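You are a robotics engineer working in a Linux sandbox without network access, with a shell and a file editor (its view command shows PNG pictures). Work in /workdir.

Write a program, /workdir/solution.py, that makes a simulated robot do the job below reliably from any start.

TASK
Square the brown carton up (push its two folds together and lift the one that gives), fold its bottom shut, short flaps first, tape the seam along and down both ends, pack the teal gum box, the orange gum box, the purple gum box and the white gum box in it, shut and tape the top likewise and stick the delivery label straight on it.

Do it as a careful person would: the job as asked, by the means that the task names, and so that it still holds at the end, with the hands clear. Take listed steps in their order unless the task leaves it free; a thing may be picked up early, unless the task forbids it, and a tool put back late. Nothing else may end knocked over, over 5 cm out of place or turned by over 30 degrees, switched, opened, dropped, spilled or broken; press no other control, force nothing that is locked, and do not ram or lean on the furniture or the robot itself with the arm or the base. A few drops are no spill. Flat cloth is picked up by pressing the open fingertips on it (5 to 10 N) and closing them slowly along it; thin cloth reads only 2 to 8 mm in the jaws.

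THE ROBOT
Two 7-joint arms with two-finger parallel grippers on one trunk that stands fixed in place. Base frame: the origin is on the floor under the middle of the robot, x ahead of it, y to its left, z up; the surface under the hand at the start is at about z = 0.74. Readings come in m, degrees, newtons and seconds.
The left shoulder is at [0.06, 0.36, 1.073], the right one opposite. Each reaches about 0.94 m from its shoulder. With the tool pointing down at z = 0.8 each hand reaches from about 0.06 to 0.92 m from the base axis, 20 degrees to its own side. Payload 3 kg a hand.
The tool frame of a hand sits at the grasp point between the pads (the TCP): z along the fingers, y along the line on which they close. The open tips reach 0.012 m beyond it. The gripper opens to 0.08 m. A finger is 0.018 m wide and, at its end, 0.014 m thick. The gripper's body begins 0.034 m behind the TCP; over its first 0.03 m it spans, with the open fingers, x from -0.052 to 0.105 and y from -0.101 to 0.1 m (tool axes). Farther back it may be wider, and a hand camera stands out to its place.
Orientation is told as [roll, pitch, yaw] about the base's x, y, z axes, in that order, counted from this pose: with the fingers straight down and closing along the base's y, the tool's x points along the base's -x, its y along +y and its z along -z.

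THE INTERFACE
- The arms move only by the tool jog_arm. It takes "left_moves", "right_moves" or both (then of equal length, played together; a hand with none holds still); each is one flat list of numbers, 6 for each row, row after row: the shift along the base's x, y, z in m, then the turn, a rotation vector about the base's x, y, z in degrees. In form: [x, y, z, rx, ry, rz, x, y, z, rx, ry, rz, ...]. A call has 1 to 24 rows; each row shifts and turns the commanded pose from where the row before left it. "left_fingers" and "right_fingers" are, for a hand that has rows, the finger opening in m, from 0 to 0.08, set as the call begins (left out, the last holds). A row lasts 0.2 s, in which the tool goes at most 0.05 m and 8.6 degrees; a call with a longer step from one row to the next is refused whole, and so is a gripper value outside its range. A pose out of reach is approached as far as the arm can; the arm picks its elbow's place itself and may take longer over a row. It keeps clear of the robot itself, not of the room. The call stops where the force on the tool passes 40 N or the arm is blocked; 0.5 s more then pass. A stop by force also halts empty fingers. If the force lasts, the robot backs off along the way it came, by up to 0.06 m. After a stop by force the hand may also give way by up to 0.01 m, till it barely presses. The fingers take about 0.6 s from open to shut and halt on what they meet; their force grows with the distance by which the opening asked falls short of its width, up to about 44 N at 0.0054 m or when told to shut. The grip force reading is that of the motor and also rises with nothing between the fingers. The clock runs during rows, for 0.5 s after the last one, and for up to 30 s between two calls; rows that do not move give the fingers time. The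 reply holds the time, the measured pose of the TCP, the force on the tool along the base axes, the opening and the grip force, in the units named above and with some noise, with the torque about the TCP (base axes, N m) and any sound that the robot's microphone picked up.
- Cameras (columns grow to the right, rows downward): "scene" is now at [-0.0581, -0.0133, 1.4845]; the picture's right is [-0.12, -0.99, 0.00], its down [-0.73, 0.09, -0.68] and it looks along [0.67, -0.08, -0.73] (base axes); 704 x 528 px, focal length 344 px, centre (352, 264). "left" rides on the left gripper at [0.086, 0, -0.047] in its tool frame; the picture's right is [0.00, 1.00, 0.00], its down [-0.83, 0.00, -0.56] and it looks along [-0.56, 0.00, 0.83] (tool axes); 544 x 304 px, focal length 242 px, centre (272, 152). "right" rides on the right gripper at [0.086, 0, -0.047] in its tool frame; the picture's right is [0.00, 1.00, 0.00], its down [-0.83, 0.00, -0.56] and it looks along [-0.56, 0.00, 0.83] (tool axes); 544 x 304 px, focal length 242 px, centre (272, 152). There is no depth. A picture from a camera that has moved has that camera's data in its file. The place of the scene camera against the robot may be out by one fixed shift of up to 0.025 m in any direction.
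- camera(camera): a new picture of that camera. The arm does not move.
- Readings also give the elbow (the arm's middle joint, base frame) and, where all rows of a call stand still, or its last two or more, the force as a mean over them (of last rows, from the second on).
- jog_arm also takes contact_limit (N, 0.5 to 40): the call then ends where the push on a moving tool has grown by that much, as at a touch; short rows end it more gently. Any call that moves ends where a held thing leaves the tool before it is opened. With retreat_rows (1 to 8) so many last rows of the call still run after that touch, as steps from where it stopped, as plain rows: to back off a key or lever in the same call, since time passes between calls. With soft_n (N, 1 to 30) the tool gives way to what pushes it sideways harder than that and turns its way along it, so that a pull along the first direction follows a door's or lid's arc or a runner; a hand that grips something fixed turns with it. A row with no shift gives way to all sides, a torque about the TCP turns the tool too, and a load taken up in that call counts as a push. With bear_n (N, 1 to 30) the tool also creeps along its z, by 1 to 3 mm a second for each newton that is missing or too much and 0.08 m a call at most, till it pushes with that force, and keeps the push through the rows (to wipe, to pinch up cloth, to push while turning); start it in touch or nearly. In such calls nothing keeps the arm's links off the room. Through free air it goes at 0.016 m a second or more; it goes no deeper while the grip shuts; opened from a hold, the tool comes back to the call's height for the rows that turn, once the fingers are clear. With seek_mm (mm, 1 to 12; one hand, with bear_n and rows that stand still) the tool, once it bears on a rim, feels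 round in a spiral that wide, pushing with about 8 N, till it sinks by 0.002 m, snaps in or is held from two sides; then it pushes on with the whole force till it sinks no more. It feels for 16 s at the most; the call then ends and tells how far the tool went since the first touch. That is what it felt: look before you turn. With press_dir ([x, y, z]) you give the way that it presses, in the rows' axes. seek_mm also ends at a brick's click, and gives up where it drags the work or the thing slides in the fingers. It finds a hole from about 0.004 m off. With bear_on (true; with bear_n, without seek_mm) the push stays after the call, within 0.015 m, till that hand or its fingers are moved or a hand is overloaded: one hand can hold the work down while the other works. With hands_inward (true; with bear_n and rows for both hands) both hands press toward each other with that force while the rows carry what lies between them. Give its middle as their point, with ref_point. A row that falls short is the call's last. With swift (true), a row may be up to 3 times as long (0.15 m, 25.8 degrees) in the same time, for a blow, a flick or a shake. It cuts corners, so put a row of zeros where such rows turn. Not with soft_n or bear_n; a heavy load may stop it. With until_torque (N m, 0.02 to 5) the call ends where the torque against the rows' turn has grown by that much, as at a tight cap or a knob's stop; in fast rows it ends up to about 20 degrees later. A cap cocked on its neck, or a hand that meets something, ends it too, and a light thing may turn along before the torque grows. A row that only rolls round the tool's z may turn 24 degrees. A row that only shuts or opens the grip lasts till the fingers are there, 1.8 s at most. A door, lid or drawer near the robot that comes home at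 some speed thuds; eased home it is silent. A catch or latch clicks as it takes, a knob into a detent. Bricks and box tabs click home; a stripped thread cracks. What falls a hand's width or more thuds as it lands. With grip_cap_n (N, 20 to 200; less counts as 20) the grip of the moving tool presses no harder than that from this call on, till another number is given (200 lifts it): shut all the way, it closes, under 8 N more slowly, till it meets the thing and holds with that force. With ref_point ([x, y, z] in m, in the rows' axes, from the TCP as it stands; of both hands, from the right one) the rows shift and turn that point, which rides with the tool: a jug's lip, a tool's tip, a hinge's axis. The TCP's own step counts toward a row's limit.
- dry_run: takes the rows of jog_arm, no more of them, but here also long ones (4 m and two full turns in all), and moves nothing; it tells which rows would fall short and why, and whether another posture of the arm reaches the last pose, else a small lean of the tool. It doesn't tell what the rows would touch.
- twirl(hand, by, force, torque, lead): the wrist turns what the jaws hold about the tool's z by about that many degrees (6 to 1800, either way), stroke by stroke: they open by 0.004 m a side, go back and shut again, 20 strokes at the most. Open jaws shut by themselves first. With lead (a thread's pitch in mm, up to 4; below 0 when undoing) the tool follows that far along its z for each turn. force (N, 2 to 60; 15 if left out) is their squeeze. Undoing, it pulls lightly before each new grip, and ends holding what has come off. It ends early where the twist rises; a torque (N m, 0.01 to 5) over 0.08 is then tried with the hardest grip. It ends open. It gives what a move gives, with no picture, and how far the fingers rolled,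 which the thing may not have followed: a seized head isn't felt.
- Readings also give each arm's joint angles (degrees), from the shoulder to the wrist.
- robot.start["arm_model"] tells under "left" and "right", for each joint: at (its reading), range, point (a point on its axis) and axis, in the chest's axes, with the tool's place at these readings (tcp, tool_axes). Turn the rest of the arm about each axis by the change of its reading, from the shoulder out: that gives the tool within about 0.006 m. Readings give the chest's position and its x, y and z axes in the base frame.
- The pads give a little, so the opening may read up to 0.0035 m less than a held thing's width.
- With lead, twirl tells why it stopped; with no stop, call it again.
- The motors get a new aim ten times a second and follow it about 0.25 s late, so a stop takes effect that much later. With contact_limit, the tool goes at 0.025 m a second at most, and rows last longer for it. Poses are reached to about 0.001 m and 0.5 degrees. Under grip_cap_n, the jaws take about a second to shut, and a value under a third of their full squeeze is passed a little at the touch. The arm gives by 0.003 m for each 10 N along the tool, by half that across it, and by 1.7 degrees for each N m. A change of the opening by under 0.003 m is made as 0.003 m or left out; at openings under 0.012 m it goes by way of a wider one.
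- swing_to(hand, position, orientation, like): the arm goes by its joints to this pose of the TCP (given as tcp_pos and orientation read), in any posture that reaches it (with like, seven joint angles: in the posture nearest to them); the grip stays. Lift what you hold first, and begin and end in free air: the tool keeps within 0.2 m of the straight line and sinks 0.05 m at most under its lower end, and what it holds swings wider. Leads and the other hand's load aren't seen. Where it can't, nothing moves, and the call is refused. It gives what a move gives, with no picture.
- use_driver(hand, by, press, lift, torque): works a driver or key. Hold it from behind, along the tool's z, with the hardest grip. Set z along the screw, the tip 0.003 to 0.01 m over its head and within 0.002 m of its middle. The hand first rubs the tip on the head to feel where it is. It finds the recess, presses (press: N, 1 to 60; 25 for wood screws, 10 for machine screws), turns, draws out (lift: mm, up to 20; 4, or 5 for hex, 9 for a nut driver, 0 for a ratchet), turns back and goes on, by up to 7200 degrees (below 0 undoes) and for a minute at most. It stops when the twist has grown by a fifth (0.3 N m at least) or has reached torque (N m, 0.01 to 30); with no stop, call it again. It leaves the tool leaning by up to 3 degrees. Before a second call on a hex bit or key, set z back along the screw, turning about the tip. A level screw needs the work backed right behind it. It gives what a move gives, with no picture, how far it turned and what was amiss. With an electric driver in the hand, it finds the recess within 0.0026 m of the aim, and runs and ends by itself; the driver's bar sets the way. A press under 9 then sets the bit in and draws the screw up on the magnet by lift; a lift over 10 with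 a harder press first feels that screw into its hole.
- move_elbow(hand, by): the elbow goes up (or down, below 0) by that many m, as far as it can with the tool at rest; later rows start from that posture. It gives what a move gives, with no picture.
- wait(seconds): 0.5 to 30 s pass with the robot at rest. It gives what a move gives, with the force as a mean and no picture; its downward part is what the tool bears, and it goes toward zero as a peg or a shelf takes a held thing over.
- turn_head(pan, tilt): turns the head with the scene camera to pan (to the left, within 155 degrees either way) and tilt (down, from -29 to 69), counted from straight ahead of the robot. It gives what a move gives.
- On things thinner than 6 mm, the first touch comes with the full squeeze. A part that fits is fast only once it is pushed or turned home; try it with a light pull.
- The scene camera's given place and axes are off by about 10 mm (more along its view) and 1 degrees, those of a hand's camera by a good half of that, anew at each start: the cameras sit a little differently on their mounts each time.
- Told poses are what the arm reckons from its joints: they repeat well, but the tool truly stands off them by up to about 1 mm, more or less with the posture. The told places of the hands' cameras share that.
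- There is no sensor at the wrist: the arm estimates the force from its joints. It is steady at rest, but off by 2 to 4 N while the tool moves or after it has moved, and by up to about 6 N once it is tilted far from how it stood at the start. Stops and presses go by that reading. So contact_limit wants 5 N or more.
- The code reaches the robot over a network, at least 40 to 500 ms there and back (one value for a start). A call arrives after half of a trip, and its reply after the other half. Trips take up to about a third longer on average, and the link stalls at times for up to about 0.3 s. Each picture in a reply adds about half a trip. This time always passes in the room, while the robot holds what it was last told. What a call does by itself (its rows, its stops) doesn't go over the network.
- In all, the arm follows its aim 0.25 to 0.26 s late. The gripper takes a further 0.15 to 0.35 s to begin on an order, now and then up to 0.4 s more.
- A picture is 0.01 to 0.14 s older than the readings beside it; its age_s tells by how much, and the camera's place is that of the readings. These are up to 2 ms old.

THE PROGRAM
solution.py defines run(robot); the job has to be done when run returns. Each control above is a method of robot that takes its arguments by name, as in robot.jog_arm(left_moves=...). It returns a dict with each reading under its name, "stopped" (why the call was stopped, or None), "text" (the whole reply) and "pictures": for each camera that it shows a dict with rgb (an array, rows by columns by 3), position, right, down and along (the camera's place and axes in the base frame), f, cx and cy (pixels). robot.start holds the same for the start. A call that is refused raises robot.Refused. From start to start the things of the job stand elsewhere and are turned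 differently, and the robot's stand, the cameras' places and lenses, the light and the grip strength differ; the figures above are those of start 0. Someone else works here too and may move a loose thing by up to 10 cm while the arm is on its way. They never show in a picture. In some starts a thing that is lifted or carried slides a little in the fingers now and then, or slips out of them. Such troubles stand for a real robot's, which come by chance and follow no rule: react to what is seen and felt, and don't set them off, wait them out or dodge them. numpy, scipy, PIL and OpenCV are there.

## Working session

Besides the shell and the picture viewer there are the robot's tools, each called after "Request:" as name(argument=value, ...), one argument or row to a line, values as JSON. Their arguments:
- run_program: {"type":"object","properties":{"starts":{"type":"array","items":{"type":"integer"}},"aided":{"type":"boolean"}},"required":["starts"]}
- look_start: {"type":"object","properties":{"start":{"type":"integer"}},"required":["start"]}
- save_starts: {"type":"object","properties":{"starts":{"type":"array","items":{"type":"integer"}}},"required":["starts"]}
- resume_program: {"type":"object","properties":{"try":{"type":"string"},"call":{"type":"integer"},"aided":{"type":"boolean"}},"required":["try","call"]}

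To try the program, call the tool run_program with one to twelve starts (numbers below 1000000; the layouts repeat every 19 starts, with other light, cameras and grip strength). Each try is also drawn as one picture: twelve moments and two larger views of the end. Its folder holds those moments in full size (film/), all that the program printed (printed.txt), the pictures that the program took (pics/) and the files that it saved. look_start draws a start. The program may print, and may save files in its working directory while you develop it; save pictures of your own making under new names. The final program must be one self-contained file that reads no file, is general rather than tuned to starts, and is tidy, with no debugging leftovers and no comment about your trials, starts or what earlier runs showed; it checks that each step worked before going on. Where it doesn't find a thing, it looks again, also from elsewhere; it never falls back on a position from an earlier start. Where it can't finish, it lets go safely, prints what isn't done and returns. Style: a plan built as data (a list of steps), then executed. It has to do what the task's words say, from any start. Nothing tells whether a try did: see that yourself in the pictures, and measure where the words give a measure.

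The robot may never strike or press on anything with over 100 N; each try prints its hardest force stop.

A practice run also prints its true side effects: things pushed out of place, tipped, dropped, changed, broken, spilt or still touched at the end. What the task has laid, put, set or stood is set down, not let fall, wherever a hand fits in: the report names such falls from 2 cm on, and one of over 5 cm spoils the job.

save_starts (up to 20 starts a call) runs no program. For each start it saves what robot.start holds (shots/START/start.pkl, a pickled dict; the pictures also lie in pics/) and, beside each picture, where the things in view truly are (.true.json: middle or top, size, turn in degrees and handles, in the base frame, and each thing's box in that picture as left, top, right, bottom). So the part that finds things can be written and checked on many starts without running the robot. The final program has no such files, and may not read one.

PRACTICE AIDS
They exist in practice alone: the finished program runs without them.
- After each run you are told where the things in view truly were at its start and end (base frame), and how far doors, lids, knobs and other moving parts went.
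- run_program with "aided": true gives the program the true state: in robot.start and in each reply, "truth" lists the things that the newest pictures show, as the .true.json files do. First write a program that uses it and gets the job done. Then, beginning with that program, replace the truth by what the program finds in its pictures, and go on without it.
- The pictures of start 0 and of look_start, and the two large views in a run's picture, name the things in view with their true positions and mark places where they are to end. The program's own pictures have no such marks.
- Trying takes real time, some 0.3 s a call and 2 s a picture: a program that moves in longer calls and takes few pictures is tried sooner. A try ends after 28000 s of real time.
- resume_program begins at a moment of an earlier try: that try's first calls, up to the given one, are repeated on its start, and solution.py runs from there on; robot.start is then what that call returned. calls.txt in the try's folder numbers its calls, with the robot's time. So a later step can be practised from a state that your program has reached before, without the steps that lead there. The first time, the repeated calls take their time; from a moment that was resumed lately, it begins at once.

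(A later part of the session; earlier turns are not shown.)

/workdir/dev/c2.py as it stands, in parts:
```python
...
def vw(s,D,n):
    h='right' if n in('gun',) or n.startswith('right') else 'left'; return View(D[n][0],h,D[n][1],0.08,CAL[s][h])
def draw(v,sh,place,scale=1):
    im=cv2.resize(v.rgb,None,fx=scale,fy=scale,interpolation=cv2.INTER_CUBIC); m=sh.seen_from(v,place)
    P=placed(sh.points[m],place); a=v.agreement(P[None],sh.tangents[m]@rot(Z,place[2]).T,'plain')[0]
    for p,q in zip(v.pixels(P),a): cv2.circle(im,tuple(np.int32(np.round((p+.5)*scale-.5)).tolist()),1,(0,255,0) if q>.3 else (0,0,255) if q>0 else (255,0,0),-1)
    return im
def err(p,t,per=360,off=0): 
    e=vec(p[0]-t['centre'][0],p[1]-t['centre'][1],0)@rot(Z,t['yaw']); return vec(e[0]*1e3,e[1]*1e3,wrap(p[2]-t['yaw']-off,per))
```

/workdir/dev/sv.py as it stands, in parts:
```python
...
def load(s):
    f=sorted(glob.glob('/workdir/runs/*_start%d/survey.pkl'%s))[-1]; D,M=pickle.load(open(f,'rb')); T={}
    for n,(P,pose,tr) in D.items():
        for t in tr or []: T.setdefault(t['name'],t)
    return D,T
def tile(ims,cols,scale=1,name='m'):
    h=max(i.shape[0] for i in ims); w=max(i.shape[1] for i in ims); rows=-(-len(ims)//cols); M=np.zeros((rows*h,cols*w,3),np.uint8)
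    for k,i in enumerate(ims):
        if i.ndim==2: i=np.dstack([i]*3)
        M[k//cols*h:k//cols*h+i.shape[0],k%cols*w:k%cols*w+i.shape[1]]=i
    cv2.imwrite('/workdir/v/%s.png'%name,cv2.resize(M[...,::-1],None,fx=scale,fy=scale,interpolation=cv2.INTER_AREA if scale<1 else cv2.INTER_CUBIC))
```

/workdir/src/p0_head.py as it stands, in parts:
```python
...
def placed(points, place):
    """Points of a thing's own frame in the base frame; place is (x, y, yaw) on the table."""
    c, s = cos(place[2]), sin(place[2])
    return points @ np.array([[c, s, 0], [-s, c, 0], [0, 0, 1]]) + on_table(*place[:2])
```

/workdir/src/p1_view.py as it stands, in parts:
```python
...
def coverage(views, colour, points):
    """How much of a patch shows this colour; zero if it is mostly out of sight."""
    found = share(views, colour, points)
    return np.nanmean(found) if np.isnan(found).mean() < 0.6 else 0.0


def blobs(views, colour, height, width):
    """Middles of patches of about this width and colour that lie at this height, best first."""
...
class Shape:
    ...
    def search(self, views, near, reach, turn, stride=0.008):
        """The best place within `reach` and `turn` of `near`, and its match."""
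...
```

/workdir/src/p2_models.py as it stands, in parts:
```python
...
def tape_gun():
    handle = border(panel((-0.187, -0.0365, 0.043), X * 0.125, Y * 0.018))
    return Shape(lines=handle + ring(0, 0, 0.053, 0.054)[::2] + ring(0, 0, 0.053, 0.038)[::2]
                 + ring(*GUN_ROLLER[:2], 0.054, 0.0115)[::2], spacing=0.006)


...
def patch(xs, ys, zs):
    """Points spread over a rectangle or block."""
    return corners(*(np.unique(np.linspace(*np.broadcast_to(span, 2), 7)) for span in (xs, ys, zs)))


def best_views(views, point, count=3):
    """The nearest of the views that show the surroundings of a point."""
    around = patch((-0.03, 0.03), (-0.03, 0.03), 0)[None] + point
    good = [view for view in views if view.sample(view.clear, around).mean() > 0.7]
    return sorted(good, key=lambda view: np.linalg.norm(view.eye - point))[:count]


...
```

```bash
cd /workdir/dev; cat s1.py s2.py s3.py s4.py s5.py s6.py
```

```text
def tipped(pt, R):
    """pose whose lowest fingertip edge lies at pt"""
    return at(pt, R, (-0.009*np.sign(R[2, 0]), 0, 0.012))
def feel(b, hand, pose, x, limit, sense, goal, stiffness, stride=0.004):
    b.go(**{hand: pose(x)}, step=0.01, hold=3); zero = sense()
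    while True:
        felt = sense() - zero
        if felt > 0.88*goal: return x
        x += np.clip((goal - felt)/stiffness, 0.001, stride)
        if x > limit: raise RuntimeError('nothing felt')
        b.go(**{hand: pose(x)}, step=0.004, hold=2)
def tape(b, c, u, H):
    d = -u; w = np.cross(Z, u); g = lambda *a: G(c, d, H, *a)
    twist = lambda: -A(*b.last['right_wrist_torque']) @ w
    lift = lambda hand: lambda: b.last[hand + '_contact_force'][2]
    def st(tag, L, step=0.006, **k):
        b.go(right=[g(*a) for a in L], step=step, turn=5, hold=2, **k); gshow(b, d, tag)
    near = lambda z: tipped(c + d*0.07 + Z*(H - z), lean(d, 10))
    fly(b, left=near(-0.12), lf=0.058); b.go(left=near(-0.06)); b.go(left=near(-0.055), hold=2); zero = lift('left')()
    b.go(left=near(0.005), step=0.006, hold=2); b.show('held'); truth(b)
    fly(b, right=g(-0.15, 0.08, -4)); b.go(right=g(-0.135, -0.048, -4))
    s = feel(b, 'right', lambda s: g(s, -0.048, -4), -0.12, -0.09, twist, 0.8, 140); truth(b)
    shift = s + 0.104
    st('up', [(s, -0.003, -4)])
    st('hop', [(s - 0.002, 0.018, -4), (shift - 0.088, 0.018, -4)])
    z = -feel(b, 'right', lambda z: g(shift - 0.088, -z, -4), -0.018, 0.01, lift('right'), 10, 3000, 0.003); truth(b)
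    st('top', [(shift - 0.055, z, -4)])
    b.go(left=near(-0.08)); b.go(left=(b.cmd['left'][0] + w*0.17, None))
    st('top', [(shift + 0.03, z, 8)], 0.01); truth(b)
    far = lambda z: tipped(c + u*0.045 + w*0.048 + Z*(H - z), lean(w, 30))
    fly(b, left=far(-0.05), lf=0.06); feel(b, 'left', far, -0.008, 0.02, lift('left'), 18, 2200, 0.008)
    st('top', [(shift + 0.095, z, 5)], 0.008); st('edge', [(shift + 0.106, z, 5), (shift + 0.118, z - 0.006, 8)], 0.004); truth(b)
    st('lean', [(shift + 0.118, z - 0.012, l) for l in range(12, 48, 5)])
    s = -feel(b, 'right', lambda s: g(-s, z - 0.02, 47), -shift - 0.116, -shift - 0.085, lambda: -twist(), 0.62, 85)
    st('down', [(s, z - 0.06, 47)]); truth(b)
    for l in (40, 32):
        st('cut %d' % l, [(s + max(0, 40 - l)*0.00042, z - 0.06, l)]); truth(b)
    st('off', [(s + 0.025, z - 0.06, 34)]); b.go(left=far(-0.08), right=[g(s + 0.03, 0.06, 30)]); truth(b)
def home(b, out=(0, 0), hands=('left', 'right')):
    for h, s, o in (('left', 1, out[0]), ('right', -1, out[1])):
        if h in hands:
            b.last = b.r.swing_to(hand=h, position=[0.48, 0.28*s, 1.08], orientation=[0, 0, 0], like=[11 - o, -12, o, 132, -0.25*o, 54, 11]); b.cmd[h] = b.pose(h)
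def roll_over(b, axis, half, start, goal, first, lift, yaw=0.0, ln=64):
    """hug two opposite walls at `start`, roll a quarter turn about axis and set that point down at `goal`"""
    sides = (('left', 1), ('right', -1))
    H = {h: turned(at(start + axis*s*half, lean(-axis*s, -ln), (0.009, 0, 0.012)), start, rot(axis, -first)) for h, s in sides}
    off = lambda P, a, gap, dz=0: {h: (P[h][0] + a*s*gap + Z*dz, P[h][1]) for h, s in sides}
    fly(b, **off(H, axis, 0.04, 0.12), lf=0.04, rf=0.04); b.go(**off(H, axis, 0.02)); b.show('beside')
    H = off(H, axis, -0.004); b.go(**H, step=0.005, hold=2); b.show('hug')
    M = lambda f: rot(Z, yaw*f) @ rot(axis, 90*f)
    path = {h: [up(H[h], 0.015)] + [turned(H[h], start, M(f), start + (goal - start)*f + Z*(0.015 + lift*np.sin(np.pi*f))) for f in np.arange(1, 13)/12] for h in H}
    b.go(**path, step=0.02, turn=8); b.show('turned')
    E = {h: up(path[h][-1], -0.015) for h in H}; axis = M(1) @ axis
    b.go(**E, step=0.005, hold=2); b.show('down')
    b.go(**off(E, axis, 0.03), step=0.01); E = off(E, axis, 0.05, 0.1); b.go(**E); b.go(**{h: (None, rot(axis, first - 90) @ E[h][1]) for h in E}); b.show('out'); truth(b, ('scene',), 'hugged')
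def flip(b, c, u):
    w = np.cross(Z, u)
    roll_over(b, w, 0.0665, c + Z*0.1115, c + Z*0.099, 45, 0.04)
    roll_over(b, w, 0.0665, c - u*0.02 + Z*0.099, c + Z*0.0705, 55, 0.025)
def down(yaw): return rpy(0, 0, yaw)
def pick(b, h, c, yaw, high=0.13):
    yaw = (yaw + 90 + 90) % 180 - 90
    P = (A(c[0], c[1], 0.74 + 0.036), down(yaw)); f = h[0] + 'f'
    fly(b, **{h: up(P, high), f: 0.07}); b.go(**{h: P}, step=0.03); b.go(**{h: P, f: 0.0}, hold=4); b.show('picked'); b.go(**{h: up(P, high)})
def park(b, h, slot):
    P = (A(*slot, 0.74 + 0.037), down(0)); f = h[0] + 'f'
    fly(b, **{h: up(P, 0.13)}); b.go(**{h: up(P, 0.01)}); b.go(**{h: P}, step=0.005); b.go(**{h: P, f: 0.065}, hold=3); b.go(**{h: up(P, 0.13)})
def drag(b, c, yaw, c1, yaw1):
    P = lambda c, yaw, z: (c + dirn(yaw)*0.0625 + Z*(0.012 + z), down(yaw + 90))
    fly(b, right=P(c, yaw, 0.1), rf=0.08); b.go(right=P(c, yaw, 0.025))
    z = -feel(b, 'right', lambda z: P(c, yaw, -z), -0.018, 0.005, lambda: b.last['right_contact_force'][2], 12, 3000)
    b.go(right=[P(c + (c1 - c)*f, yaw + (yaw1 - yaw)*f, z) for f in np.arange(1, 7)/6], step=0.015, turn=5, hold=2); b.show('dragged')
    b.go(right=P(c1, yaw1, 0.2)); return truth(b, ('scene', 'right'))
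def quick_square(b, c, ex):
    L = lambda x, z, t=15: at(c + ex*x + Z*z, lean(-ex, t))
    Rr = lambda x, z, t=15: at(c + ex*x + Z*z, lean(ex, t))
    def arc(th, r=0.0, dx=0.0, t=15):
        a = np.radians(th); return Rr(0.095 + dx + (0.125 - r)*np.cos(a), 0.0045 + (0.125 - r)*np.sin(a), t)
    fly(b, left=L(-0.11, 0.15), right=Rr(0.235, 0.15), lf=0.05, rf=0.05)
    b.go(left=L(-0.11, 0.025), right=Rr(0.235, 0.025))
    b.go(left=L(-0.11, 0.0048), right=Rr(0.235, 0.0087), step=0.005)
    b.go(left=L(-0.089, 0.0048), right=Rr(0.215, 0.0087), step=0.004); b.show('squeezed')
    b.go(right=[arc(th, 0.003, -0.003) for th in (8, 14, 20)], step=0.005); b.show('20')
    b.go(right=[arc(th, 0.003, -0.003) for th in (30, 40)], step=0.008)
    b.go(right=[arc(th, 0.002, -0.003) for th in (50, 60, 70)], left=[L(-0.09, 0.0062, 21), L(-0.09, 0.0078, 27), L(-0.09, 0.009, 32)], step=0.008)
    b.go(right=[arc(th, r, -0.002) for th, r in ((76, 0.004), (82, 0.007))], step=0.008); b.show('82')
    b.go(left=[L(-0.11, 0.012, 32), L(-0.22, 0.10, 32)], step=0.02)
    b.go(right=[arc(th, r, -0.002) for th, r in ((90, 0.006), (100, 0.005), (110, 0.004), (120, 0.003), (130, 0.002), (135, 0.002))], step=0.008, hold=2); b.show('146'); truth(b)
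    b.r.wait(seconds=6)
    b.go(right=[arc(th, 0.002, -0.002) for th in range(130, 85, -10)], step=0.008, hold=2)
    b.go(right=arc(90, -0.05), step=0.01)
    return truth(b, ('scene',), 'sq')
def hinge_pt(c, n, reach, H, al, rho, side):
    a = np.radians(al)
    return c + n*reach + Z*H + rho*(-n*np.sin(a) + Z*np.cos(a)) + side*(n*np.cos(a) + Z*np.sin(a))
def spread(b, c, u, H=0.098):
    w = np.cross(Z, u)
    P = lambda s, al, rho, gap=0.0: at(hinge_pt(c, w*s, 0.0645, H, al, rho, -0.002 - gap), lean(w*s, 22), (0.009, 0, 0.012))
    both = lambda L: dict(left=[P(1, *a) for a in L], right=[P(-1, *a) for a in L])
    fly(b, left=up(P(1, 0, 0.045, 0.016), 0.07), right=up(P(-1, 0, 0.045, 0.016), 0.07), lf=0.05, rf=0.05)
    b.go(**both([(0, 0.045, 0.016)]), step=0.02); b.show('in')
    b.go(**both([(a, 0.045) for a in (0, -15, -30, -45)]), step=0.008); b.show('45')
    b.go(**both([(a, 0.045) for a in (-60, -75, -90, -100)]), step=0.008, hold=2); b.show('100'); truth(b); b.r.wait(seconds=5)
    b.go(**both([(a, 0.045) for a in (-80, -60, -40)]), step=0.01); b.go(left=up(b.cmd['left'], 0.08), right=up(b.cmd['right'], 0.08)); truth(b, name='spread')
def pack(b, c, u, slot, s, z):
    P = (A(slot[0] - 0.01, slot[1], 0.74 + 0.037), down(0))
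    fly(b, left=up(P, 0.13), lf=0.07); b.go(left=P, step=0.03); b.go(left=P, lf=0.0, hold=4); b.go(left=up(P, 0.22))
    Q = lambda z: (c + u*s*0.036 + Z*z, frame(-Z, -u*s))
    fly(b, left=Q(0.24)); b.go(left=Q(0.12)); b.go(left=Q(z), step=0.008, hold=2); b.show('packed')
    b.go(left=Q(z), lf=0.052, hold=4); b.go(left=Q(0.24))
    T = truth(b, ('left', 'scene')); log([(n[:3], t['centre'], t['yaw'], t['tilt']) for n, t in T.items() if 'gum' in n and t['centre'][1] < 0.15])
def close_top(b, c, u, H=0.098):
    w = np.cross(Z, u); P = lambda *a: short_pose(c, u, H, *a, tilt=0)
    both = lambda L: dict(left=[P(1, *a) for a in L], right=[P(-1, *a) for a in L])
    fly(b, left=up(P(1, 0, 0.045, 0.02), 0.06), right=up(P(-1, 0, 0.045, 0.02), 0.06), lf=0.08, rf=0.08)
    b.go(**both([(0, 0.045, 0.02)])); b.show('short')
    b.go(**both([(0, 0.045), (15, 0.045), (30, 0.044), (45, 0.042), (60, 0.040), (75, 0.038), (90, 0.024), (100, 0.025)]), step=0.008, hold=2); b.show('in'); b.r.wait(seconds=6)
    b.go(**both([(90, 0.024), (60, 0.04), (40, 0.045)]), step=0.008); b.go(left=up(b.cmd['left'], 0.08), right=up(b.cmd['right'], 0.08)); truth(b, name='short')
def short_pose2(c, u, H, s, al, rho, out=0.0, t=12):
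    w = np.cross(Z, u); n = u*s; a = np.radians(al); t = np.radians(t)
    R = frame(-Z*np.cos(t) - n*np.sin(t), w*s); inward = -np.sign(R[:, 1] @ n)
    pt = c + n*(0.097 + out) + Z*(H - 0.004) + rho*(-n*np.sin(a) + Z*np.cos(a)) + 0.002*(n*np.cos(a) + Z*np.sin(a))
    return at(pt, R, (0, inward*(0.054 if al < 78 else 0.040), 0.012))
def close_top(b, c, u, H=0.098):
    w = np.cross(Z, u); P = lambda *a: short_pose2(c, u, H, *a)
    both = lambda L: dict(left=[P(1, *a) for a in L], right=[P(-1, *a) for a in L])
    fly(b, left=up(P(1, 0, 0.045, 0.02), 0.06), right=up(P(-1, 0, 0.045, 0.02), 0.06), lf=0.08, rf=0.08)
    b.go(**both([(0, 0.045, 0.02)])); b.show('short')
    b.go(**both([(0, 0.045), (15, 0.045), (30, 0.044), (45, 0.042), (60, 0.040), (75, 0.038), (90, 0.024), (100, 0.025)]), step=0.008, hold=2); b.show('in'); truth(b); b.r.wait(seconds=6)
    b.go(**both([(90, 0.024), (60, 0.04), (40, 0.045)]), step=0.008); b.go(left=up(b.cmd['left'], 0.08), right=up(b.cmd['right'], 0.08)); truth(b, name='short')
    Q = lambda s, al, rho, out=0.0: long_pose(c, u, H, s, al, rho, out, t=np.interp(al, (-75, 0), (65, 40)))
    hold = lambda z: at(c + w*0.04 + Z*(H - z), lean(w, 5), (0, 0, 0.012))
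    fly(b, right=up(Q(-1, -75, 0.045, 0.05), 0.12), rf=0.06); fly(b, left=hold(-0.1)); b.show('over')
    b.go(left=hold(-0.045), right=Q(-1, -75, 0.045, 0.05)); b.go(right=Q(-1, -75, 0.045)); b.show('under')
    b.go(left=hold(0.006), step=0.008, hold=2); b.show('held'); truth(b, ('scene', 'left'), 'held')
    G = [(-60, 0.045), (-45, 0.045), (-30, 0.045), (-15, 0.045), (0, 0.045), (15, 0.045), (30, 0.044), (45, 0.042), (60, 0.03), (75, 0.028), (90, 0.028)]
    for L in (G[:5], G[5:7], G[7:9], G[9:]): b.go(right=[Q(-1, *a) for a in L], step=0.008, hold=2); b.show('flap2 %d' % L[-1][0]); truth(b, ('scene',), 'flap2_%d' % L[-1][0])
    b.go(left=hold(-0.1)); fly(b, left=up(Q(1, -75, 0.045, 0.05), 0.12), lf=0.06); b.go(left=Q(1, -75, 0.045, 0.05)); b.go(left=Q(1, -75, 0.045)); b.show('beside1'); truth(b)
    for L in (G[:5], G[5:7], G[7:9], G[9:]): b.go(left=[Q(1, *a) for a in L], step=0.008, hold=2); b.show('flap1 %d' % L[-1][0]); truth(b, ('scene',), 'flap1_%d' % L[-1][0])
    b.r.wait(seconds=7)
    B = [(75, 0.028), (60, 0.03), (40, 0.04, 0.01)]
    b.go(left=[Q(1, *a) for a in B], right=[Q(-1, *a) for a in B], step=0.008)
    b.go(left=up(b.cmd['left'], 0.1), right=up(b.cmd['right'], 0.1)); b.show('off'); return truth(b, ('scene', 'left', 'right'), 'closed')
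def shove(b, c, ua, c1, ua1, H=0.1):
    P = lambda c, ua, z: (c + Z*(H + 0.012 + z), down(ua))
    fly(b, right=P(c, ua, 0.1), rf=0.08); b.go(right=P(c, ua, 0.02))
    z = -feel(b, 'right', lambda z: P(c, ua, -z), -0.008, 0.015, lambda: b.last['right_contact_force'][2], 12, 3000)
    b.go(right=[P(c + (c1 - c)*f, ua + (ua1 - ua)*f, z) for f in np.arange(1, 7)/6], step=0.015, turn=5, hold=2); b.show('dragged')
    b.go(right=P(c1, ua1, 0.2)); return truth(b, ('scene', 'right'))
def flat_R(d, th, side=1):
    th = np.radians(th); return frame(d*np.cos(th) - Z*np.sin(th), np.cross(Z, d)*side)
def tip(pt, R, y=0.0): return at(pt, R, (0, y, 0.012))
def take_label(b, c, yaw, th=35, bite=0.014):
    d = dirn(yaw + 90); R = flat_R(d, th); upy = np.sign(R[2, 1]); spot = c - d*(0.04 - bite)
    P = lambda back, z, gap: tip(spot - d*back + Z*z, R, upy*gap/2)
    fly(b, left=P(0.05, 0.1, 0.02), lf=0.02); b.go(left=P(0.04, 0.008, 0.02), step=0.02); b.go(left=P(0, 0.008, 0.02), step=0.008, hold=2); b.show('round'); truth(b, ('right',), 'round')
    b.go(left=P(0, 0.0, 0.0), lf=0.0, step=0.003, hold=5); b.show('pinched'); truth(b, ('right',), 'pinched')
    for k, (back, z) in enumerate(((0.01, 0.005), (0.03, 0.015), (0.06, 0.03), (0.09, 0.05))):
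        b.go(left=P(back, z, 0), step=0.005, hold=2); b.show('peel'); T = truth(b, ('right',), 'peel%d' % k, quiet=True); log(T.get('delivery label'))
def lab(b, tag):
    b.show(tag); t = truth(b, ('right',), tag, quiet=True).get('delivery label'); log(t and (t['centre'], t['yaw'], t.get('tilt'), t.get('foot_top_z')))
def lay_label(b, c, u, side=1, H=0.1):
    w = np.cross(Z, u); far = c + u*0.04 + w*0.033*side + Z*H
    def P(phi, th, dz=0.0, back=0.0):
        a = np.radians(phi); R = flat_R(u, th)
        return at(far + 0.054*(-u*np.cos(a) + Z*np.sin(a)) + Z*dz, R, (0, 0, 0.028 + back))
    fly(b, left=P(45, 39, 0.06)); b.go(left=P(45, 39, 0.01), step=0.02, hold=2); lab(b, 'hover')
    b.go(left=[P(45, 39), P(35, 42), P(25, 46)], step=0.005, hold=2); lab(b, 'touch')
    b.go(left=[P(15, 51), P(7, 55), P(0, 58, 0.0005)], step=0.005, hold=2); lab(b, 'laid')
    b.r.wait(seconds=2)
    b.go(left=P(0, 58, 0.001), lf=0.013, hold=4); lab(b, 'opened')
    b.go(left=P(0, 58, 0.001, 0.02), step=0.005, hold=2); lab(b, 'out')
    b.go(left=P(0, 58, 0.04, 0.05), step=0.01, hold=2); lab(b, 'off')
```

```bash
cd /workdir/dev; for f in r23.py r24.py r25.py r26.py r27.py r28.py r29.py; do echo "#### $f"; cat $f; done; echo; cat sv.py c3.py; cat L mont.py
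```

```text
#### r23.py
S1 = A(0.48, -0.06, 0.74); WORK = A(0.53, 0.0, 0.74); U = dirn(5); Y = dirn(90)
def run(robot):
    b = Bot(robot); T = {t['name']: t for t in robot.start['truth']}; home(b)
    for n, h, slot in (('purple', 'left', (0.375, 0.39)), ('teal', 'left', (0.47, 0.39)), ('white', 'left', (0.47, 0.29)), ('orange', 'right', (0.375, 0.29))):
        t = T[n + ' gum box']
        if h == 'right': fly(b, left=(A(0.45, 0.55, 1.1), down(0)))
        pick(b, h, t['centre'], t['yaw']); park(b, h, slot)
    fly(b, right=(A(0.48, -0.2, 1.0), down(0))); home(b)
    t = T['brown carton']; c = A(*t['centre'][:2], 0.74)
    t = drag(b, c, t['yaw'], A(0.48, -0.06, 0.74), -90)['brown carton']
    t = quick_square(b, A(*t['centre'][:2], 0.74), dirn(t['yaw']))['brown carton']
    c = A(*t['centre'][:2], 0.74); ya = t['yaw']; ex = dirn(ya); b.go(right=up(b.cmd['right'], 0.1), left=up(b.cmd['left'], 0.15)); home(b)
    roll_over(b, -ex, 0.099, c + Z*0.0665, S1 + Z*0.1115, 35, 0.03, -90 - ya, 60); home(b)
    short_over(b, S1, Y, 0.1595)
    carry(b, S1, Y, WORK, U, 0.1595); home(b)
    long_fold(b, WORK, U, 0.1595); home(b)
    P = take_gun(b)
    tape(b, WORK, U, 0.1615)
    fly(b, right=up(P, 0.25)); b.go(right=up(P, 0.02)); b.go(right=P, step=0.005, hold=2); b.go(right=P, rf=0.06, hold=3); b.go(right=up(P, 0.2)); home(b)
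    w = np.cross(Z, U)
    roll_over(b, w, 0.0665, WORK + Z*0.1115, WORK + Z*0.099, 45, 0.04)
    roll_over(b, w, 0.0665, WORK - U*0.028 + Z*0.099, WORK + Z*0.0785, 55, 0.025); home(b)
    truth(b, ('scene', 'left', 'right'), 'up')
#### r24.py
def run(robot):
    b = Bot(robot); c = A(0.5335, 0, 0.74); u = dirn(4.4)
    spread(b, c, u); home(b); fly(b, right=(A(0.45, -0.42, 1.1), down(0)))
    for slot, s, z in (((0.375, 0.29), 1, 0.073), ((0.47, 0.29), -1, 0.073), ((0.375, 0.39), 1, 0.083), ((0.47, 0.39), -1, 0.083)):
        pack(b, c, u, slot, s, z)
    b.pic('left', 'packed'); home(b)
#### r25.py
def run(robot):
    b = Bot(robot); c = A(0.5335, 0, 0.74); u = dirn(4.4)
    close_top(b, c, u); home(b)
#### r26.py
def run(robot):
    b = Bot(robot); c = A(0.5285, 0, 0.74); u = dirn(5); w = np.cross(Z, u)
    P = take_gun(b)
    tape(b, c, u, 0.100)
    fly(b, right=up(P, 0.25)); b.go(right=up(P, 0.02)); b.go(right=P, step=0.005, hold=2); b.go(right=P, rf=0.06, hold=3); b.go(right=up(P, 0.2)); home(b)
    fly(b, right=(A(0.45, -0.42, 1.1), down(0)))
    fly(b, left=cam_pose(c + Z*0.36 - u*0.03, c + Z*0.1, up=u)); truth(b, ('left',), 'top')
    fly(b, left=cam_pose(c + Z*0.2 - u*0.27, c + Z*0.07 - u*0.1, up=Z, flip=True)); truth(b, ('left',), 'near')
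    fly(b, left=cam_pose(c + Z*0.3 + u*0.22+w*0.08, c + Z*0.07 + u*0.1, up=w, flip=False)); truth(b, ('left',), 'far')
    fly(b, left=cam_pose(A(0.72, 0.067, 1.0), A(0.79, 0.067, 0.815), up=(1, 0, 0))); truth(b, ('left',), 'label')
    home(b)
#### r27.py
def run(robot):
    b = Bot(robot); c = A(0.529, 0, 0.74)
    shove(b, c, 5, A(0.5, -0.14, 0.74), -20); home(b, (30, 0))
    fly(b, right=(A(0.70, -0.10, 0.90), frame(A(0.15, 0.85, -0.5), A(0, 0, 1))))
    take_label(b, A(0.799, 0.067, 0.815), -87)
#### r28.py
def run(robot):
    b = Bot(robot); c = A(0.513, -0.1035, 0.74); u = dirn(6)
    b.go(left=up(b.cmd['left'], 0.08), right=(A(0.62, -0.22, 0.95), None)); fly(b, right=(A(0.54, -0.21, 0.875), frame(A(-0.1, 0.85, -0.5), A(0, 0, 1))))
    lay_label(b, c, u)
#### r29.py
SURVEY = {'left': [((0.52, 0.12, 1.14), (0.62, 0.10), 0), ((0.58, 0.32, 1.10), (0.62, 0.10), -90), ((0.64, 0.18, 1.08), (0.62, 0.10), -135), ((0.40, 0.14, 1.06), (0.64, 0.10), 0)],
          'right': [((0.52, -0.30, 1.14), (0.62, -0.28), 0), ((0.58, -0.50, 1.10), (0.62, -0.28), 90), ((0.64, -0.36, 1.08), (0.62, -0.28), 135), ((0.40, -0.32, 1.06), (0.64, -0.28), 0)]}
def view(eye, tgt, yaw): return cam_pose(A(*eye), A(*tgt, 0.74), up=dirn(yaw))
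def run(robot):
    b = Bot(robot); D = {}; T = {t['name']: t for t in robot.start.get('truth', [])}; home(b)
    def snap(h, name):
        P = b.pic(h); D[name] = (P, b.pose(h) if h != 'scene' else None, b.truth)
        for t in b.truth or []: T.setdefault(t['name'], t)
    for k in (3, 0, 1, 2):
        fly(b, **{h: view(*SURVEY[h][k]) for h in SURVEY}, hold=1)
        for h in SURVEY: snap(h, h + str(k))
    g = T.get('red tape gun', dict(centre=[0.68, -0.46], yaw=0)); l = T['delivery label']; d = dirn(l['yaw'] + 90); c = A(*l['centre']); gc = A(*g['centre'][:2], 0.74)
    fly(b, left=cam_pose(c - d*0.13 + Z*0.19, c - d*0.02, up=d), right=cam_pose(gc - dirn(g['yaw'])*0.1 + Z*0.29, gc, up=dirn(g['yaw'])), hold=1)
    snap('left', 'label'); snap('right', 'gun')
    fly(b, right=(A(0.35, -0.6, 1.1), down(0)))
    for n in ('teal', 'orange', 'purple', 'white'):
        t = T.get(n + ' gum box')
        if t:
            c = A(*t['centre']); fly(b, left=(A(min(c[0], 0.7), c[1], 0.92), down(0)), hold=1); snap('left', n)
    fly(b, left=(A(0.35, 0.6, 1.1), down(0)), hold=1); snap('scene', 'scene')
    pickle.dump((D, robot.start['arm_model']), open('survey.pkl', 'wb'))

import pickle,glob,numpy as np,cv2
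def load(s):
    f=sorted(glob.glob('/workdir/runs/*_start%d/survey.pkl'%s))[-1]; D,M=pickle.load(open(f,'rb')); T={}
    for n,(P,pose,tr) in D.items():
        for t in tr or []: T.setdefault(t['name'],t)
    return D,T
def tile(ims,cols,scale=1,name='m'):
    h=max(i.shape[0] for i in ims); w=max(i.shape[1] for i in ims); rows=-(-len(ims)//cols); M=np.zeros((rows*h,cols*w,3),np.uint8)
    for k,i in enumerate(ims):
        if i.ndim==2: i=np.dstack([i]*3)
        M[k//cols*h:k//cols*h+i.shape[0],k%cols*w:k%cols*w+i.shape[1]]=i
    cv2.imwrite('/workdir/v/%s.png'%name,cv2.resize(M[...,::-1],None,fx=scale,fy=scale,interpolation=cv2.INTER_AREA if scale<1 else cv2.INTER_CUBIC))
exec(open('c2.py').read())
ims=[]
for s in range(10):
    D,T=load(s); V=[vw(s,D,h+str(k)) for h in HANDS for k in range(4)]; t0=time.time()
    t=dict(T['red tape gun']); t['centre']=placed(vec(.036,.0096,0),(*t['centre'][:2],t['yaw']))
    g=find_gun(V); g2=find_gun([vw(s,D,'gun')]); l=find_label(V); l2=find_label([vw(s,D,'label')]); e=lambda p,*a: None if p is None else err(p,*a)
    print(s,'gun',e(g,t),e(g2,t),'label',e(l,T['delivery label'],360,90),e(l2,T['delivery label'],360,90),'%.1fs'%(time.time()-t0))
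    o=[];B=[]; t0=time.time()
    for n in ('teal','orange','purple','white'):
        for VV in (V,[vw(s,D,n)]):
            b=find_box(VV,n); o+=[b and err(b[0],T[n+' gum box'],180,90), '' if not b or b[1]==BOX_RESTS[0] else 'TIP']
            if b and VV is V: B.append(b)
    print('   ',*o,'%.1fs'%(time.time()-t0))
    G=standing_ground(V,B); im=vw(s,D,'left3').sample(vw(s,D,'left3').rgb,GRID); im[abs(G)<.005]=(0,0,255); ims.append(im[::-1,::-1][:150,70:330])
tile(ims,4,1.6)
#!/bin/bash
cd /workdir/runs; d=$(ls -d * | sort -n | tail -1); echo $d $(date +%T); cat $d/log.txt | sed -E 's/ (bbf|btf|fbf|ftf|lbf|ltf|rbf|rtf)=-?0\.[0-9]//g; s/ i\[[^N]*None//; s/ (lw|rw|bw)=(8[6-9]|9[0-3])\.[0-9]//g; s/ (lbf|rbf)=9[01]\.[0-9]//g; s/ tilt 90//; s/, /,/g'
import sys, cv2, numpy as np
def mont(files, out, cols=2, scale=1.0, flip=False):
    ims=[]
    for f in files:
        im=cv2.imread(f)
        if im is None: print('missing',f); continue
        if flip and im.shape[0]==304: im=im[::-1,::-1].copy()
        im=cv2.resize(im,None,fx=scale,fy=scale,interpolation=cv2.INTER_CUBIC if scale>1 else cv2.INTER_AREA)
        cv2.putText(im,f.split('/')[-1][:-4],(3,12),0,0.45,(0,255,255),1)
        ims.append(im)
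    h=max(i.shape[0] for i in ims); w=max(i.shape[1] for i in ims)
    rows=(len(ims)+cols-1)//cols
    W=np.zeros((rows*h,cols*w,3),np.uint8)
    for k,i in enumerate(ims): W[k//cols*h:k//cols*h+i.shape[0],k%cols*w:k%cols*w+i.shape[1]]=i
    cv2.imwrite(out,W)
if __name__=='__main__':
    mont(sys.argv[4:], '/workdir/v/m.png', int(sys.argv[1]), float(sys.argv[2]), sys.argv[3]=='1')
```

```bash
cd /workdir/dev; cat c2.py; echo ----; cat kin.py fake.py off.py; echo ---; cat lay.py | head -40; ls ../runs | tail -15
```

```text
import time
for f in ('p0_head','p1_view','p2_models'): exec(open('/workdir/src/%s.py'%f).read())
from sv import *
np.set_printoptions(precision=1,suppress=True,linewidth=170)
CAL=pickle.load(open('cal.pkl','rb'))
def vw(s,D,n):
    h='right' if n in('gun',) or n.startswith('right') else 'left'; return View(D[n][0],h,D[n][1],0.08,CAL[s][h])
def draw(v,sh,place,scale=1):
    im=cv2.resize(v.rgb,None,fx=scale,fy=scale,interpolation=cv2.INTER_CUBIC); m=sh.seen_from(v,place)
    P=placed(sh.points[m],place); a=v.agreement(P[None],sh.tangents[m]@rot(Z,place[2]).T,'plain')[0]
    for p,q in zip(v.pixels(P),a): cv2.circle(im,tuple(np.int32(np.round((p+.5)*scale-.5)).tolist()),1,(0,255,0) if q>.3 else (0,0,255) if q>0 else (255,0,0),-1)
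    return im
def err(p,t,per=360,off=0): 
    e=vec(p[0]-t['centre'][0],p[1]-t['centre'][1],0)@rot(Z,t['yaw']); return vec(e[0]*1e3,e[1]*1e3,wrap(p[2]-t['yaw']-off,per))
----
import numpy as np, pickle
from scipy.spatial.transform import Rotation as Rot
M = pickle.load(open('/workdir/shots/12/start.pkl','rb'))['arm_model']; CH = np.array([0,0,1.073])
def rodr(a, t):
    K = np.array([[0,-a[2],a[1]],[a[2],0,-a[0]],[-a[1],a[0],0]]); return np.eye(3) + np.sin(t)*K + (1-np.cos(t))*K@K
class Arm:
    def __init__(s, h):
        m = M[h]; s.at = np.radians(m['at']); s.ax = np.array(m['axis']); s.ax /= np.linalg.norm(s.ax,axis=1)[:,None]
        s.pt = np.array(m['point']) + CH; s.tcp = np.array(m['tcp']) + CH; s.R = Rot.from_matrix(np.array(m['tool_axes']).T).as_matrix()
        s.lo, s.hi = np.radians(np.array(m['range'])).T; s.q = s.at.copy()
    def fk(s, q):
        R = np.eye(3); t = np.zeros(3); A = []; P = []
        for i in range(7):
            A.append(R @ s.ax[i]); P.append(R @ s.pt[i] + t)
            Q = rodr(s.ax[i], q[i]-s.at[i]); t = t + R @ (s.pt[i] - Q @ s.pt[i]); R = R @ Q
        return R @ s.tcp + t, R @ s.R, np.array(A), np.array(P)
    def solve(s, p, R, it=12, like=None):
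        q = s.q
        for k in range(it):
            x, Q, A, P = s.fk(q); e = np.r_[p - x, 0.3*Rot.from_matrix(R @ Q.T).as_rotvec()]
            J = np.vstack([np.cross(A, x - P).T, 0.3*A.T]); Ji = J.T @ np.linalg.inv(J @ J.T + 1e-4*np.eye(6))
            u = (q - (s.lo+s.hi)/2)/((s.hi-s.lo)/2); g = -0.3*np.sign(u)*np.maximum(0, np.abs(u) - 0.97)*10 if like is None else 0.5*(like - q)
            dq = Ji @ e + (np.eye(7) - Ji @ J) @ g*(k < it-3); dq *= min(1, 0.15/np.abs(dq).max())
            q = np.clip(q + dq, s.lo, s.hi)
        s.q = q; x, Q, A, P = s.fk(q); s.P = P
        return np.linalg.norm(p - x)*1000, np.degrees(np.linalg.norm(Rot.from_matrix(R @ Q.T).as_rotvec()))
    def track(s, poses):
        worst = [0, 0]; marg = np.full(7, 999.0); q4 = 999
        for p, R in poses:
            e = s.solve(p, R); worst = np.maximum(worst, e)
            marg = np.minimum(marg, np.degrees(np.minimum(s.q - s.lo, s.hi - s.q))); q4 = min(q4, np.degrees(s.q[3]))
        return 'err %.0fmm %.0fdeg margin %s q4min %.0f end %s' % (*worst, np.round(marg).astype(int).tolist(), q4, np.round(np.degrees(s.q)).astype(int).tolist())
import numpy as np, pickle
from kin import Arm
from scipy.spatial.transform import Rotation as Rot
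from scipy.spatial.distance import cdist
R0 = np.diag([-1.0, 1.0, -1.0])
def boxpts(x, y, z, d=0.012):
    g = [np.linspace(a, b, max(2, int((b-a)/d)+1)) for a, b in (x, y, z)]
    P = np.stack(np.meshgrid(*g, indexing='ij'), -1).reshape(-1, 3)
    return P[(np.isclose(P, [x[0], y[0], z[0]]) | np.isclose(P, [x[1], y[1], z[1]])).any(1)]
th = np.linspace(0, 2*np.pi, 16, endpoint=False)
BODY = np.vstack([boxpts((-.02,.02),(-.1,.1),(-.1,-.034)), boxpts((-.052,-.03),(-.016,.016),(-.08,-.046)), boxpts((.075,.107),(-.016,.016),(-.083,-.05))] + [np.c_[.044*np.cos(th), .044*np.sin(th), 0*th - h] for h in (.11,.13,.15,.17)])
def capsule(P):
    return np.vstack([P[3] + (P[4]-P[3])*f for f in np.linspace(0, 1, 12)] + [P[4] + (P[6] + (P[6]-P[6])*0 - P[4])*0.0] )
class Fake:
    class Refused(Exception): pass
    def __init__(s):
        s.a = {h: Arm(h) for h in ('left', 'right')}; s.cmd = {h: (a.tcp.copy(), a.R.copy()) for h, a in s.a.items()}; s.w = dict(left=.08, right=.08)
        s.start = s.reply(); s.obst = None; s.reset()
    def swing_to(s, hand, position, orientation, like):
        a = s.a[hand]; a.q = np.radians(like); s.cmd[hand] = (np.array(position), Rot.from_euler('xyz', orientation, degrees=True).as_matrix() @ R0); a.solve(*s.cmd[hand], 40, np.radians(like)); return s.reply()
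    def wait(s, **k): return s.reply()
    def reset(s): s.st = dict(sl=999, sr=999, err=0, tab=9, aa=9, ob=9, ml=np.full(7, 999.), mr=np.full(7, 999.))
    def reply(s):
        r = dict(stopped=None, text='', time=0)
        for h, (p, R) in s.cmd.items():
            r[h+'_tcp_pos'] = p; r[h+'_orientation'] = Rot.from_matrix(R @ R0.T).as_euler('xyz', degrees=True); r[h+'_contact_force'] = np.zeros(3); r[h+'_opening'] = s.w[h]
            r[h+'_wrist_torque'] = np.zeros(3); r[h+'_joint angles'] = np.degrees(s.a[h].q); r[h+'_grasp_force'] = 0
        return r
    def check(s):
        pts = {}; sph = {}
        for h, a in s.a.items():
            p, R = s.cmd[h]; e = a.solve(p, R, 6); s.st['err'] = max(s.st['err'], e[0], e[1])
            s.st['m'+h[0]] = np.minimum(s.st['m'+h[0]], np.degrees(np.minimum(a.q - a.lo, a.hi - a.q)))
            s.st['s'+h[0]] = min(s.st['s'+h[0]], np.degrees(a.q[5])); pts[h] = p + BODY @ R.T; P = a.P; top = p - R[:, 2]*0.207
            sph[h] = np.vstack([P[3] + (P[4]-P[3])*f for f in np.linspace(0, 1, 12)] + [top, top - R[:, 2]*0.03])
            s.st['tab'] = min(s.st['tab'], pts[h][:, 2].min() - .74, sph[h][:, 2].min() - .06 - .74)
            if s.obst: s.st['ob'] = min(s.st['ob'], s.obst(pts[h]).min(), s.obst(sph[h]).min() - .06)
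        s.st['aa'] = min(s.st['aa'], cdist(pts['left'], pts['right']).min(), cdist(pts['left'], sph['right']).min()-.06, cdist(sph['left'], pts['right']).min()-.06, cdist(sph['left'], sph['right']).min()-.12)
    def jog_arm(s, left_moves=None, right_moves=None, left_fingers=None, right_fingers=None, **kw):
        mv = {h: np.reshape(m, (-1, 6)) for h, m in (('left', left_moves), ('right', right_moves)) if m is not None}
        for i in range(len(next(iter(mv.values())))):
            for h, m in mv.items():
                p, R = s.cmd[h]; s.cmd[h] = (p + m[i, :3], Rot.from_rotvec(m[i, 3:], degrees=True).as_matrix() @ R)
            if any(np.any(m[i]) for m in mv.values()): s.check()
        return s.reply()
    def report(s, tag=''):
        t = s.st; f = lambda m: 'j%d:%d' % (m.argmin()+1, m.min())
        print('%-16s err %3.0f tab %4.0f arms %4.0f obst %4.0f | L %s j6 %d | R %s j6 %d' % (tag, t['err'], t['tab']*1e3, t['aa']*1e3, min(999, t['ob']*1e3), f(t['ml']), t['sl'], f(t['mr']), t['sr'])); s.reset()
def boxsdf(c, R, half):
    def f(P):
        q = np.abs((P - c) @ R) - half; return np.linalg.norm(np.maximum(q, 0), axis=1) + np.minimum(q.max(1), 0)
    return f
import sys
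for f in ('base','e8','e9','e11','e12','s1','s2'): exec(open(f+'.py').read())
from fake import *
def log(*a): pass
def truth(b, *a, **k): pass
def gshow(*a): pass
def feel(b, hand, pose, x, limit, sense, goal, stiffness, stride=0.004):
    b.go(**{hand: pose(x)}); x += 0.012; b.go(**{hand: pose(x)}); return x
Bot.show = lambda s, tag='': None
---
import json,glob,numpy as np,cv2
def things(s):
    T={}
    for k in (s,s+19,s+38):
      for f in sorted(glob.glob('/workdir/shots/%d/pics/*.true.json'%k)):
        d=json.load(open(f))
        for t in (d if isinstance(d,list) else d.get('things',d)): T.setdefault(t['name'],t)
    return T
def rect(c,yaw,x,y):
    a=np.radians(yaw); R=np.array([[np.cos(a),-np.sin(a)],[np.sin(a),np.cos(a)]])
    return np.array([[x[0],y[0]],[x[1],y[0]],[x[1],y[1]],[x[0],y[1]]])@R.T+np.array(c[:2])
if __name__=='__main__':
  S=230; tiles=[]
  for s in range(20):
    im=np.full((int(.75*S),int(1.25*S),3),255,np.uint8); px=lambda P: np.int32(np.c_[(.5-P[:,1])*S,(1.0-P[:,0])*S])
    if s<19:
      for n,t in things(s).items():
        if n=='brown carton':
            cv2.fillPoly(im,[px(rect(t['centre'],t['yaw'],(-.095,.22),(-.11,.11)))],(110,150,190)); cv2.fillPoly(im,[px(rect(t['centre'],t['yaw'],(-.095,-.08),(-.11,.11)))],(0,0,0))
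        elif 'size' in t and 'centre' in t and 'inside' not in n:
            z=t['size']; col=(0,0,220) if 'gun' in n else (0,170,0) if 'gum' in n else (200,0,0) if 'label' in n else (120,120,120)
            cv2.polylines(im,[px(rect(t['centre'],t['yaw'],(-z[0]/2,z[0]/2),(-z[1]/2,z[1]/2)))],True,col,1)
      cv2.polylines(im,[px(rect((.53,0),5,(-.1,.1),(-.066,.066)))],True,(255,0,255),1)
      cv2.putText(im,str(s),(3,165),0,.5,(0,0,0),1); im[0]=im[:,0]=0
    tiles.append(im)
  cv2.imwrite('/workdir/v/m.png',np.vstack([np.hstack(tiles[i:i+5]) for i in range(0,20,5)]))
035_start12
036_start12
037_start12
038_start12
039_start12
040_start0
040_start1
040_start2
040_start3
040_start4
040_start5
040_start6
040_start7
040_start8
040_start9
```

View /workdir/start0/pics/000_scene.png

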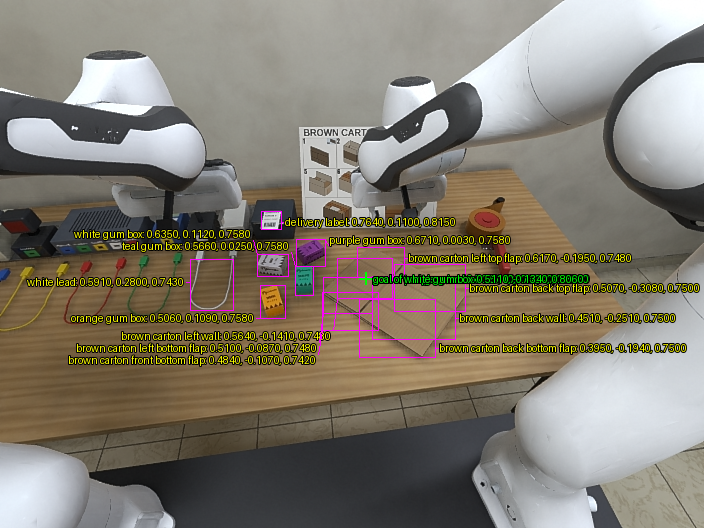

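```bash
cd /workdir/dev; python3 lay.py; cat > c5.py <<'E'
exec(open('c2.py').read())
ims=[]
for s in range(10):
    D,T=load(s); V=[vw(s,D,h+str(k)) for h in HANDS for k in range(4)]
    t=dict(T['red tape gun']); c=placed(vec(.036,.0096,0),(*t['centre'][:2],t['yaw'])); t['centre']=c
    for VV in (V,[vw(s,D,'gun')]):
        sp=blobs(VV,'red',0.053,0.07); print(s,'spots',[np.round((q-c)[:2]*1e3) for q in sp[:4]],end=' ')
        near=best_views(VV,c+Z*.053); pl,m=tape_gun().search(near,vec(*c[:2],0),0.012,180,0.004)
        print(err(pl,t),'%.2f'%m,'cov %.2f'%coverage(near,'red',placed(patch((-0.15,-0.07),-0.028,0.045),pl)))
    v=VV[0]; ims.append(draw(v,tape_gun(),pl))
tile(ims[:6],3,1)
import shutil; shutil.copy('/workdir/v/m.png','/workdir/v/m2.png')
E
cp ../v/m.png ../v/lay.png; python3 c5.py
```

```text
0 spots [array([4., 3.]), array([-108.,   11.]), array([-108.,   15.]), array([-108.,   19.])] [ 0.3 -0.1 -0.6] 0.79 cov 1.00
0 spots [array([4., 3.]), array([-96., -13.]), array([-96.,  -5.]), array([-96.,  -9.])] [ 0.1  0.  -0. ] 0.84 cov 0.57
1 spots [array([3., 2.]), array([-121.,   18.])] [ 1.2  1.3 -0.4] 0.86 cov 0.96
1 spots [array([3., 2.]), array([-141.,   26.]), array([-141.,   34.]), array([-141.,   30.])] [1.4 0.2 0.4] 0.88 cov 1.00
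2 spots [array([ 6., -1.]), array([-134.,  -21.]), array([-134.,  -17.]), array([-134.,  -13.])] [ 2.  -1.2  0.3] 0.83 cov 1.00
2 spots [array([ 2., -1.]), array([-86., -49.]), array([-86., -41.]), array([-86., -45.])] [ 0.9 -1.8  0.6] 0.85 cov 0.57
3 spots [array([6., 5.]), array([-118.,  -35.]), array([-118.,  -31.]), array([-118.,  -27.])] [-0.  -0.7 -0.5] 0.83 cov 0.67
3 spots [array([2., 1.]), array([-102.,  -47.]), array([-102.,  -39.]), array([-102.,  -43.])] [ 0.4 -0.9  0.1] 0.85 cov 0.71
4 spots [array([3., 6.]), array([-125.,  -30.])] [ 0.4  2.  -0.3] 0.85 cov 1.00
4 spots [array([3., 6.]), array([-89., -50.])] [0.3 1.6 0.5] 0.87 cov 0.58
5 spots [array([ 9., -0.]), array([-119.,  -24.]), array([-119.,  -16.]), array([-119.,  -20.])] [ 1.3 -1.1 -0.5] 0.85 cov 0.90
5 spots [array([ 5., -0.]), array([-91., -36.]), array([-91., -28.]), array([-91., -32.])] [ 0.7 -1.7  0. ] 0.85 cov 0.57
6 spots [array([1., 1.]), array([-147.,    1.]), array([-147.,    9.]), array([-147.,    5.])] [-1.2  1.   0.1] 0.82 cov 0.97
6 spots [array([1., 1.]), array([-95., -23.]), array([-95., -15.]), array([-95., -19.])] [-0.8  0.2  0.2] 0.87 cov 0.57
7 spots [array([0., 2.]), array([-148.,    2.]), array([-148.,   10.]), array([-148.,    6.])] [-0.1  1.  -0.6] 0.84 cov 1.00
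7 spots [array([4., 2.]), array([-104.,  -26.]), array([-104.,  -18.]), array([-104.,  -22.])] [-0.6  0.6 -1.4] 0.88 cov 0.71
8 spots [array([ 4., -1.]), array([-116.,  -45.])] [-0.6 -1.  -0.7] 0.86 cov 0.52
8 spots [array([ 4., -1.]), array([-84., -57.])] [-0.1 -1.  -0.2] 0.86 cov 0.57
9 spots [array([ 3., -1.]), array([-121.,  -21.]), array([111., 963.]), array([111., 967.])] [ 1.2 -0.5  0.4] 0.87 cov 0.57
9 spots [array([ 3., -1.]), array([-109.,  -29.]), array([-109.,  -21.]), array([-109.,  -25.])] [ 1.2 -1.4  0.6] 0.88 cov 0.71
```

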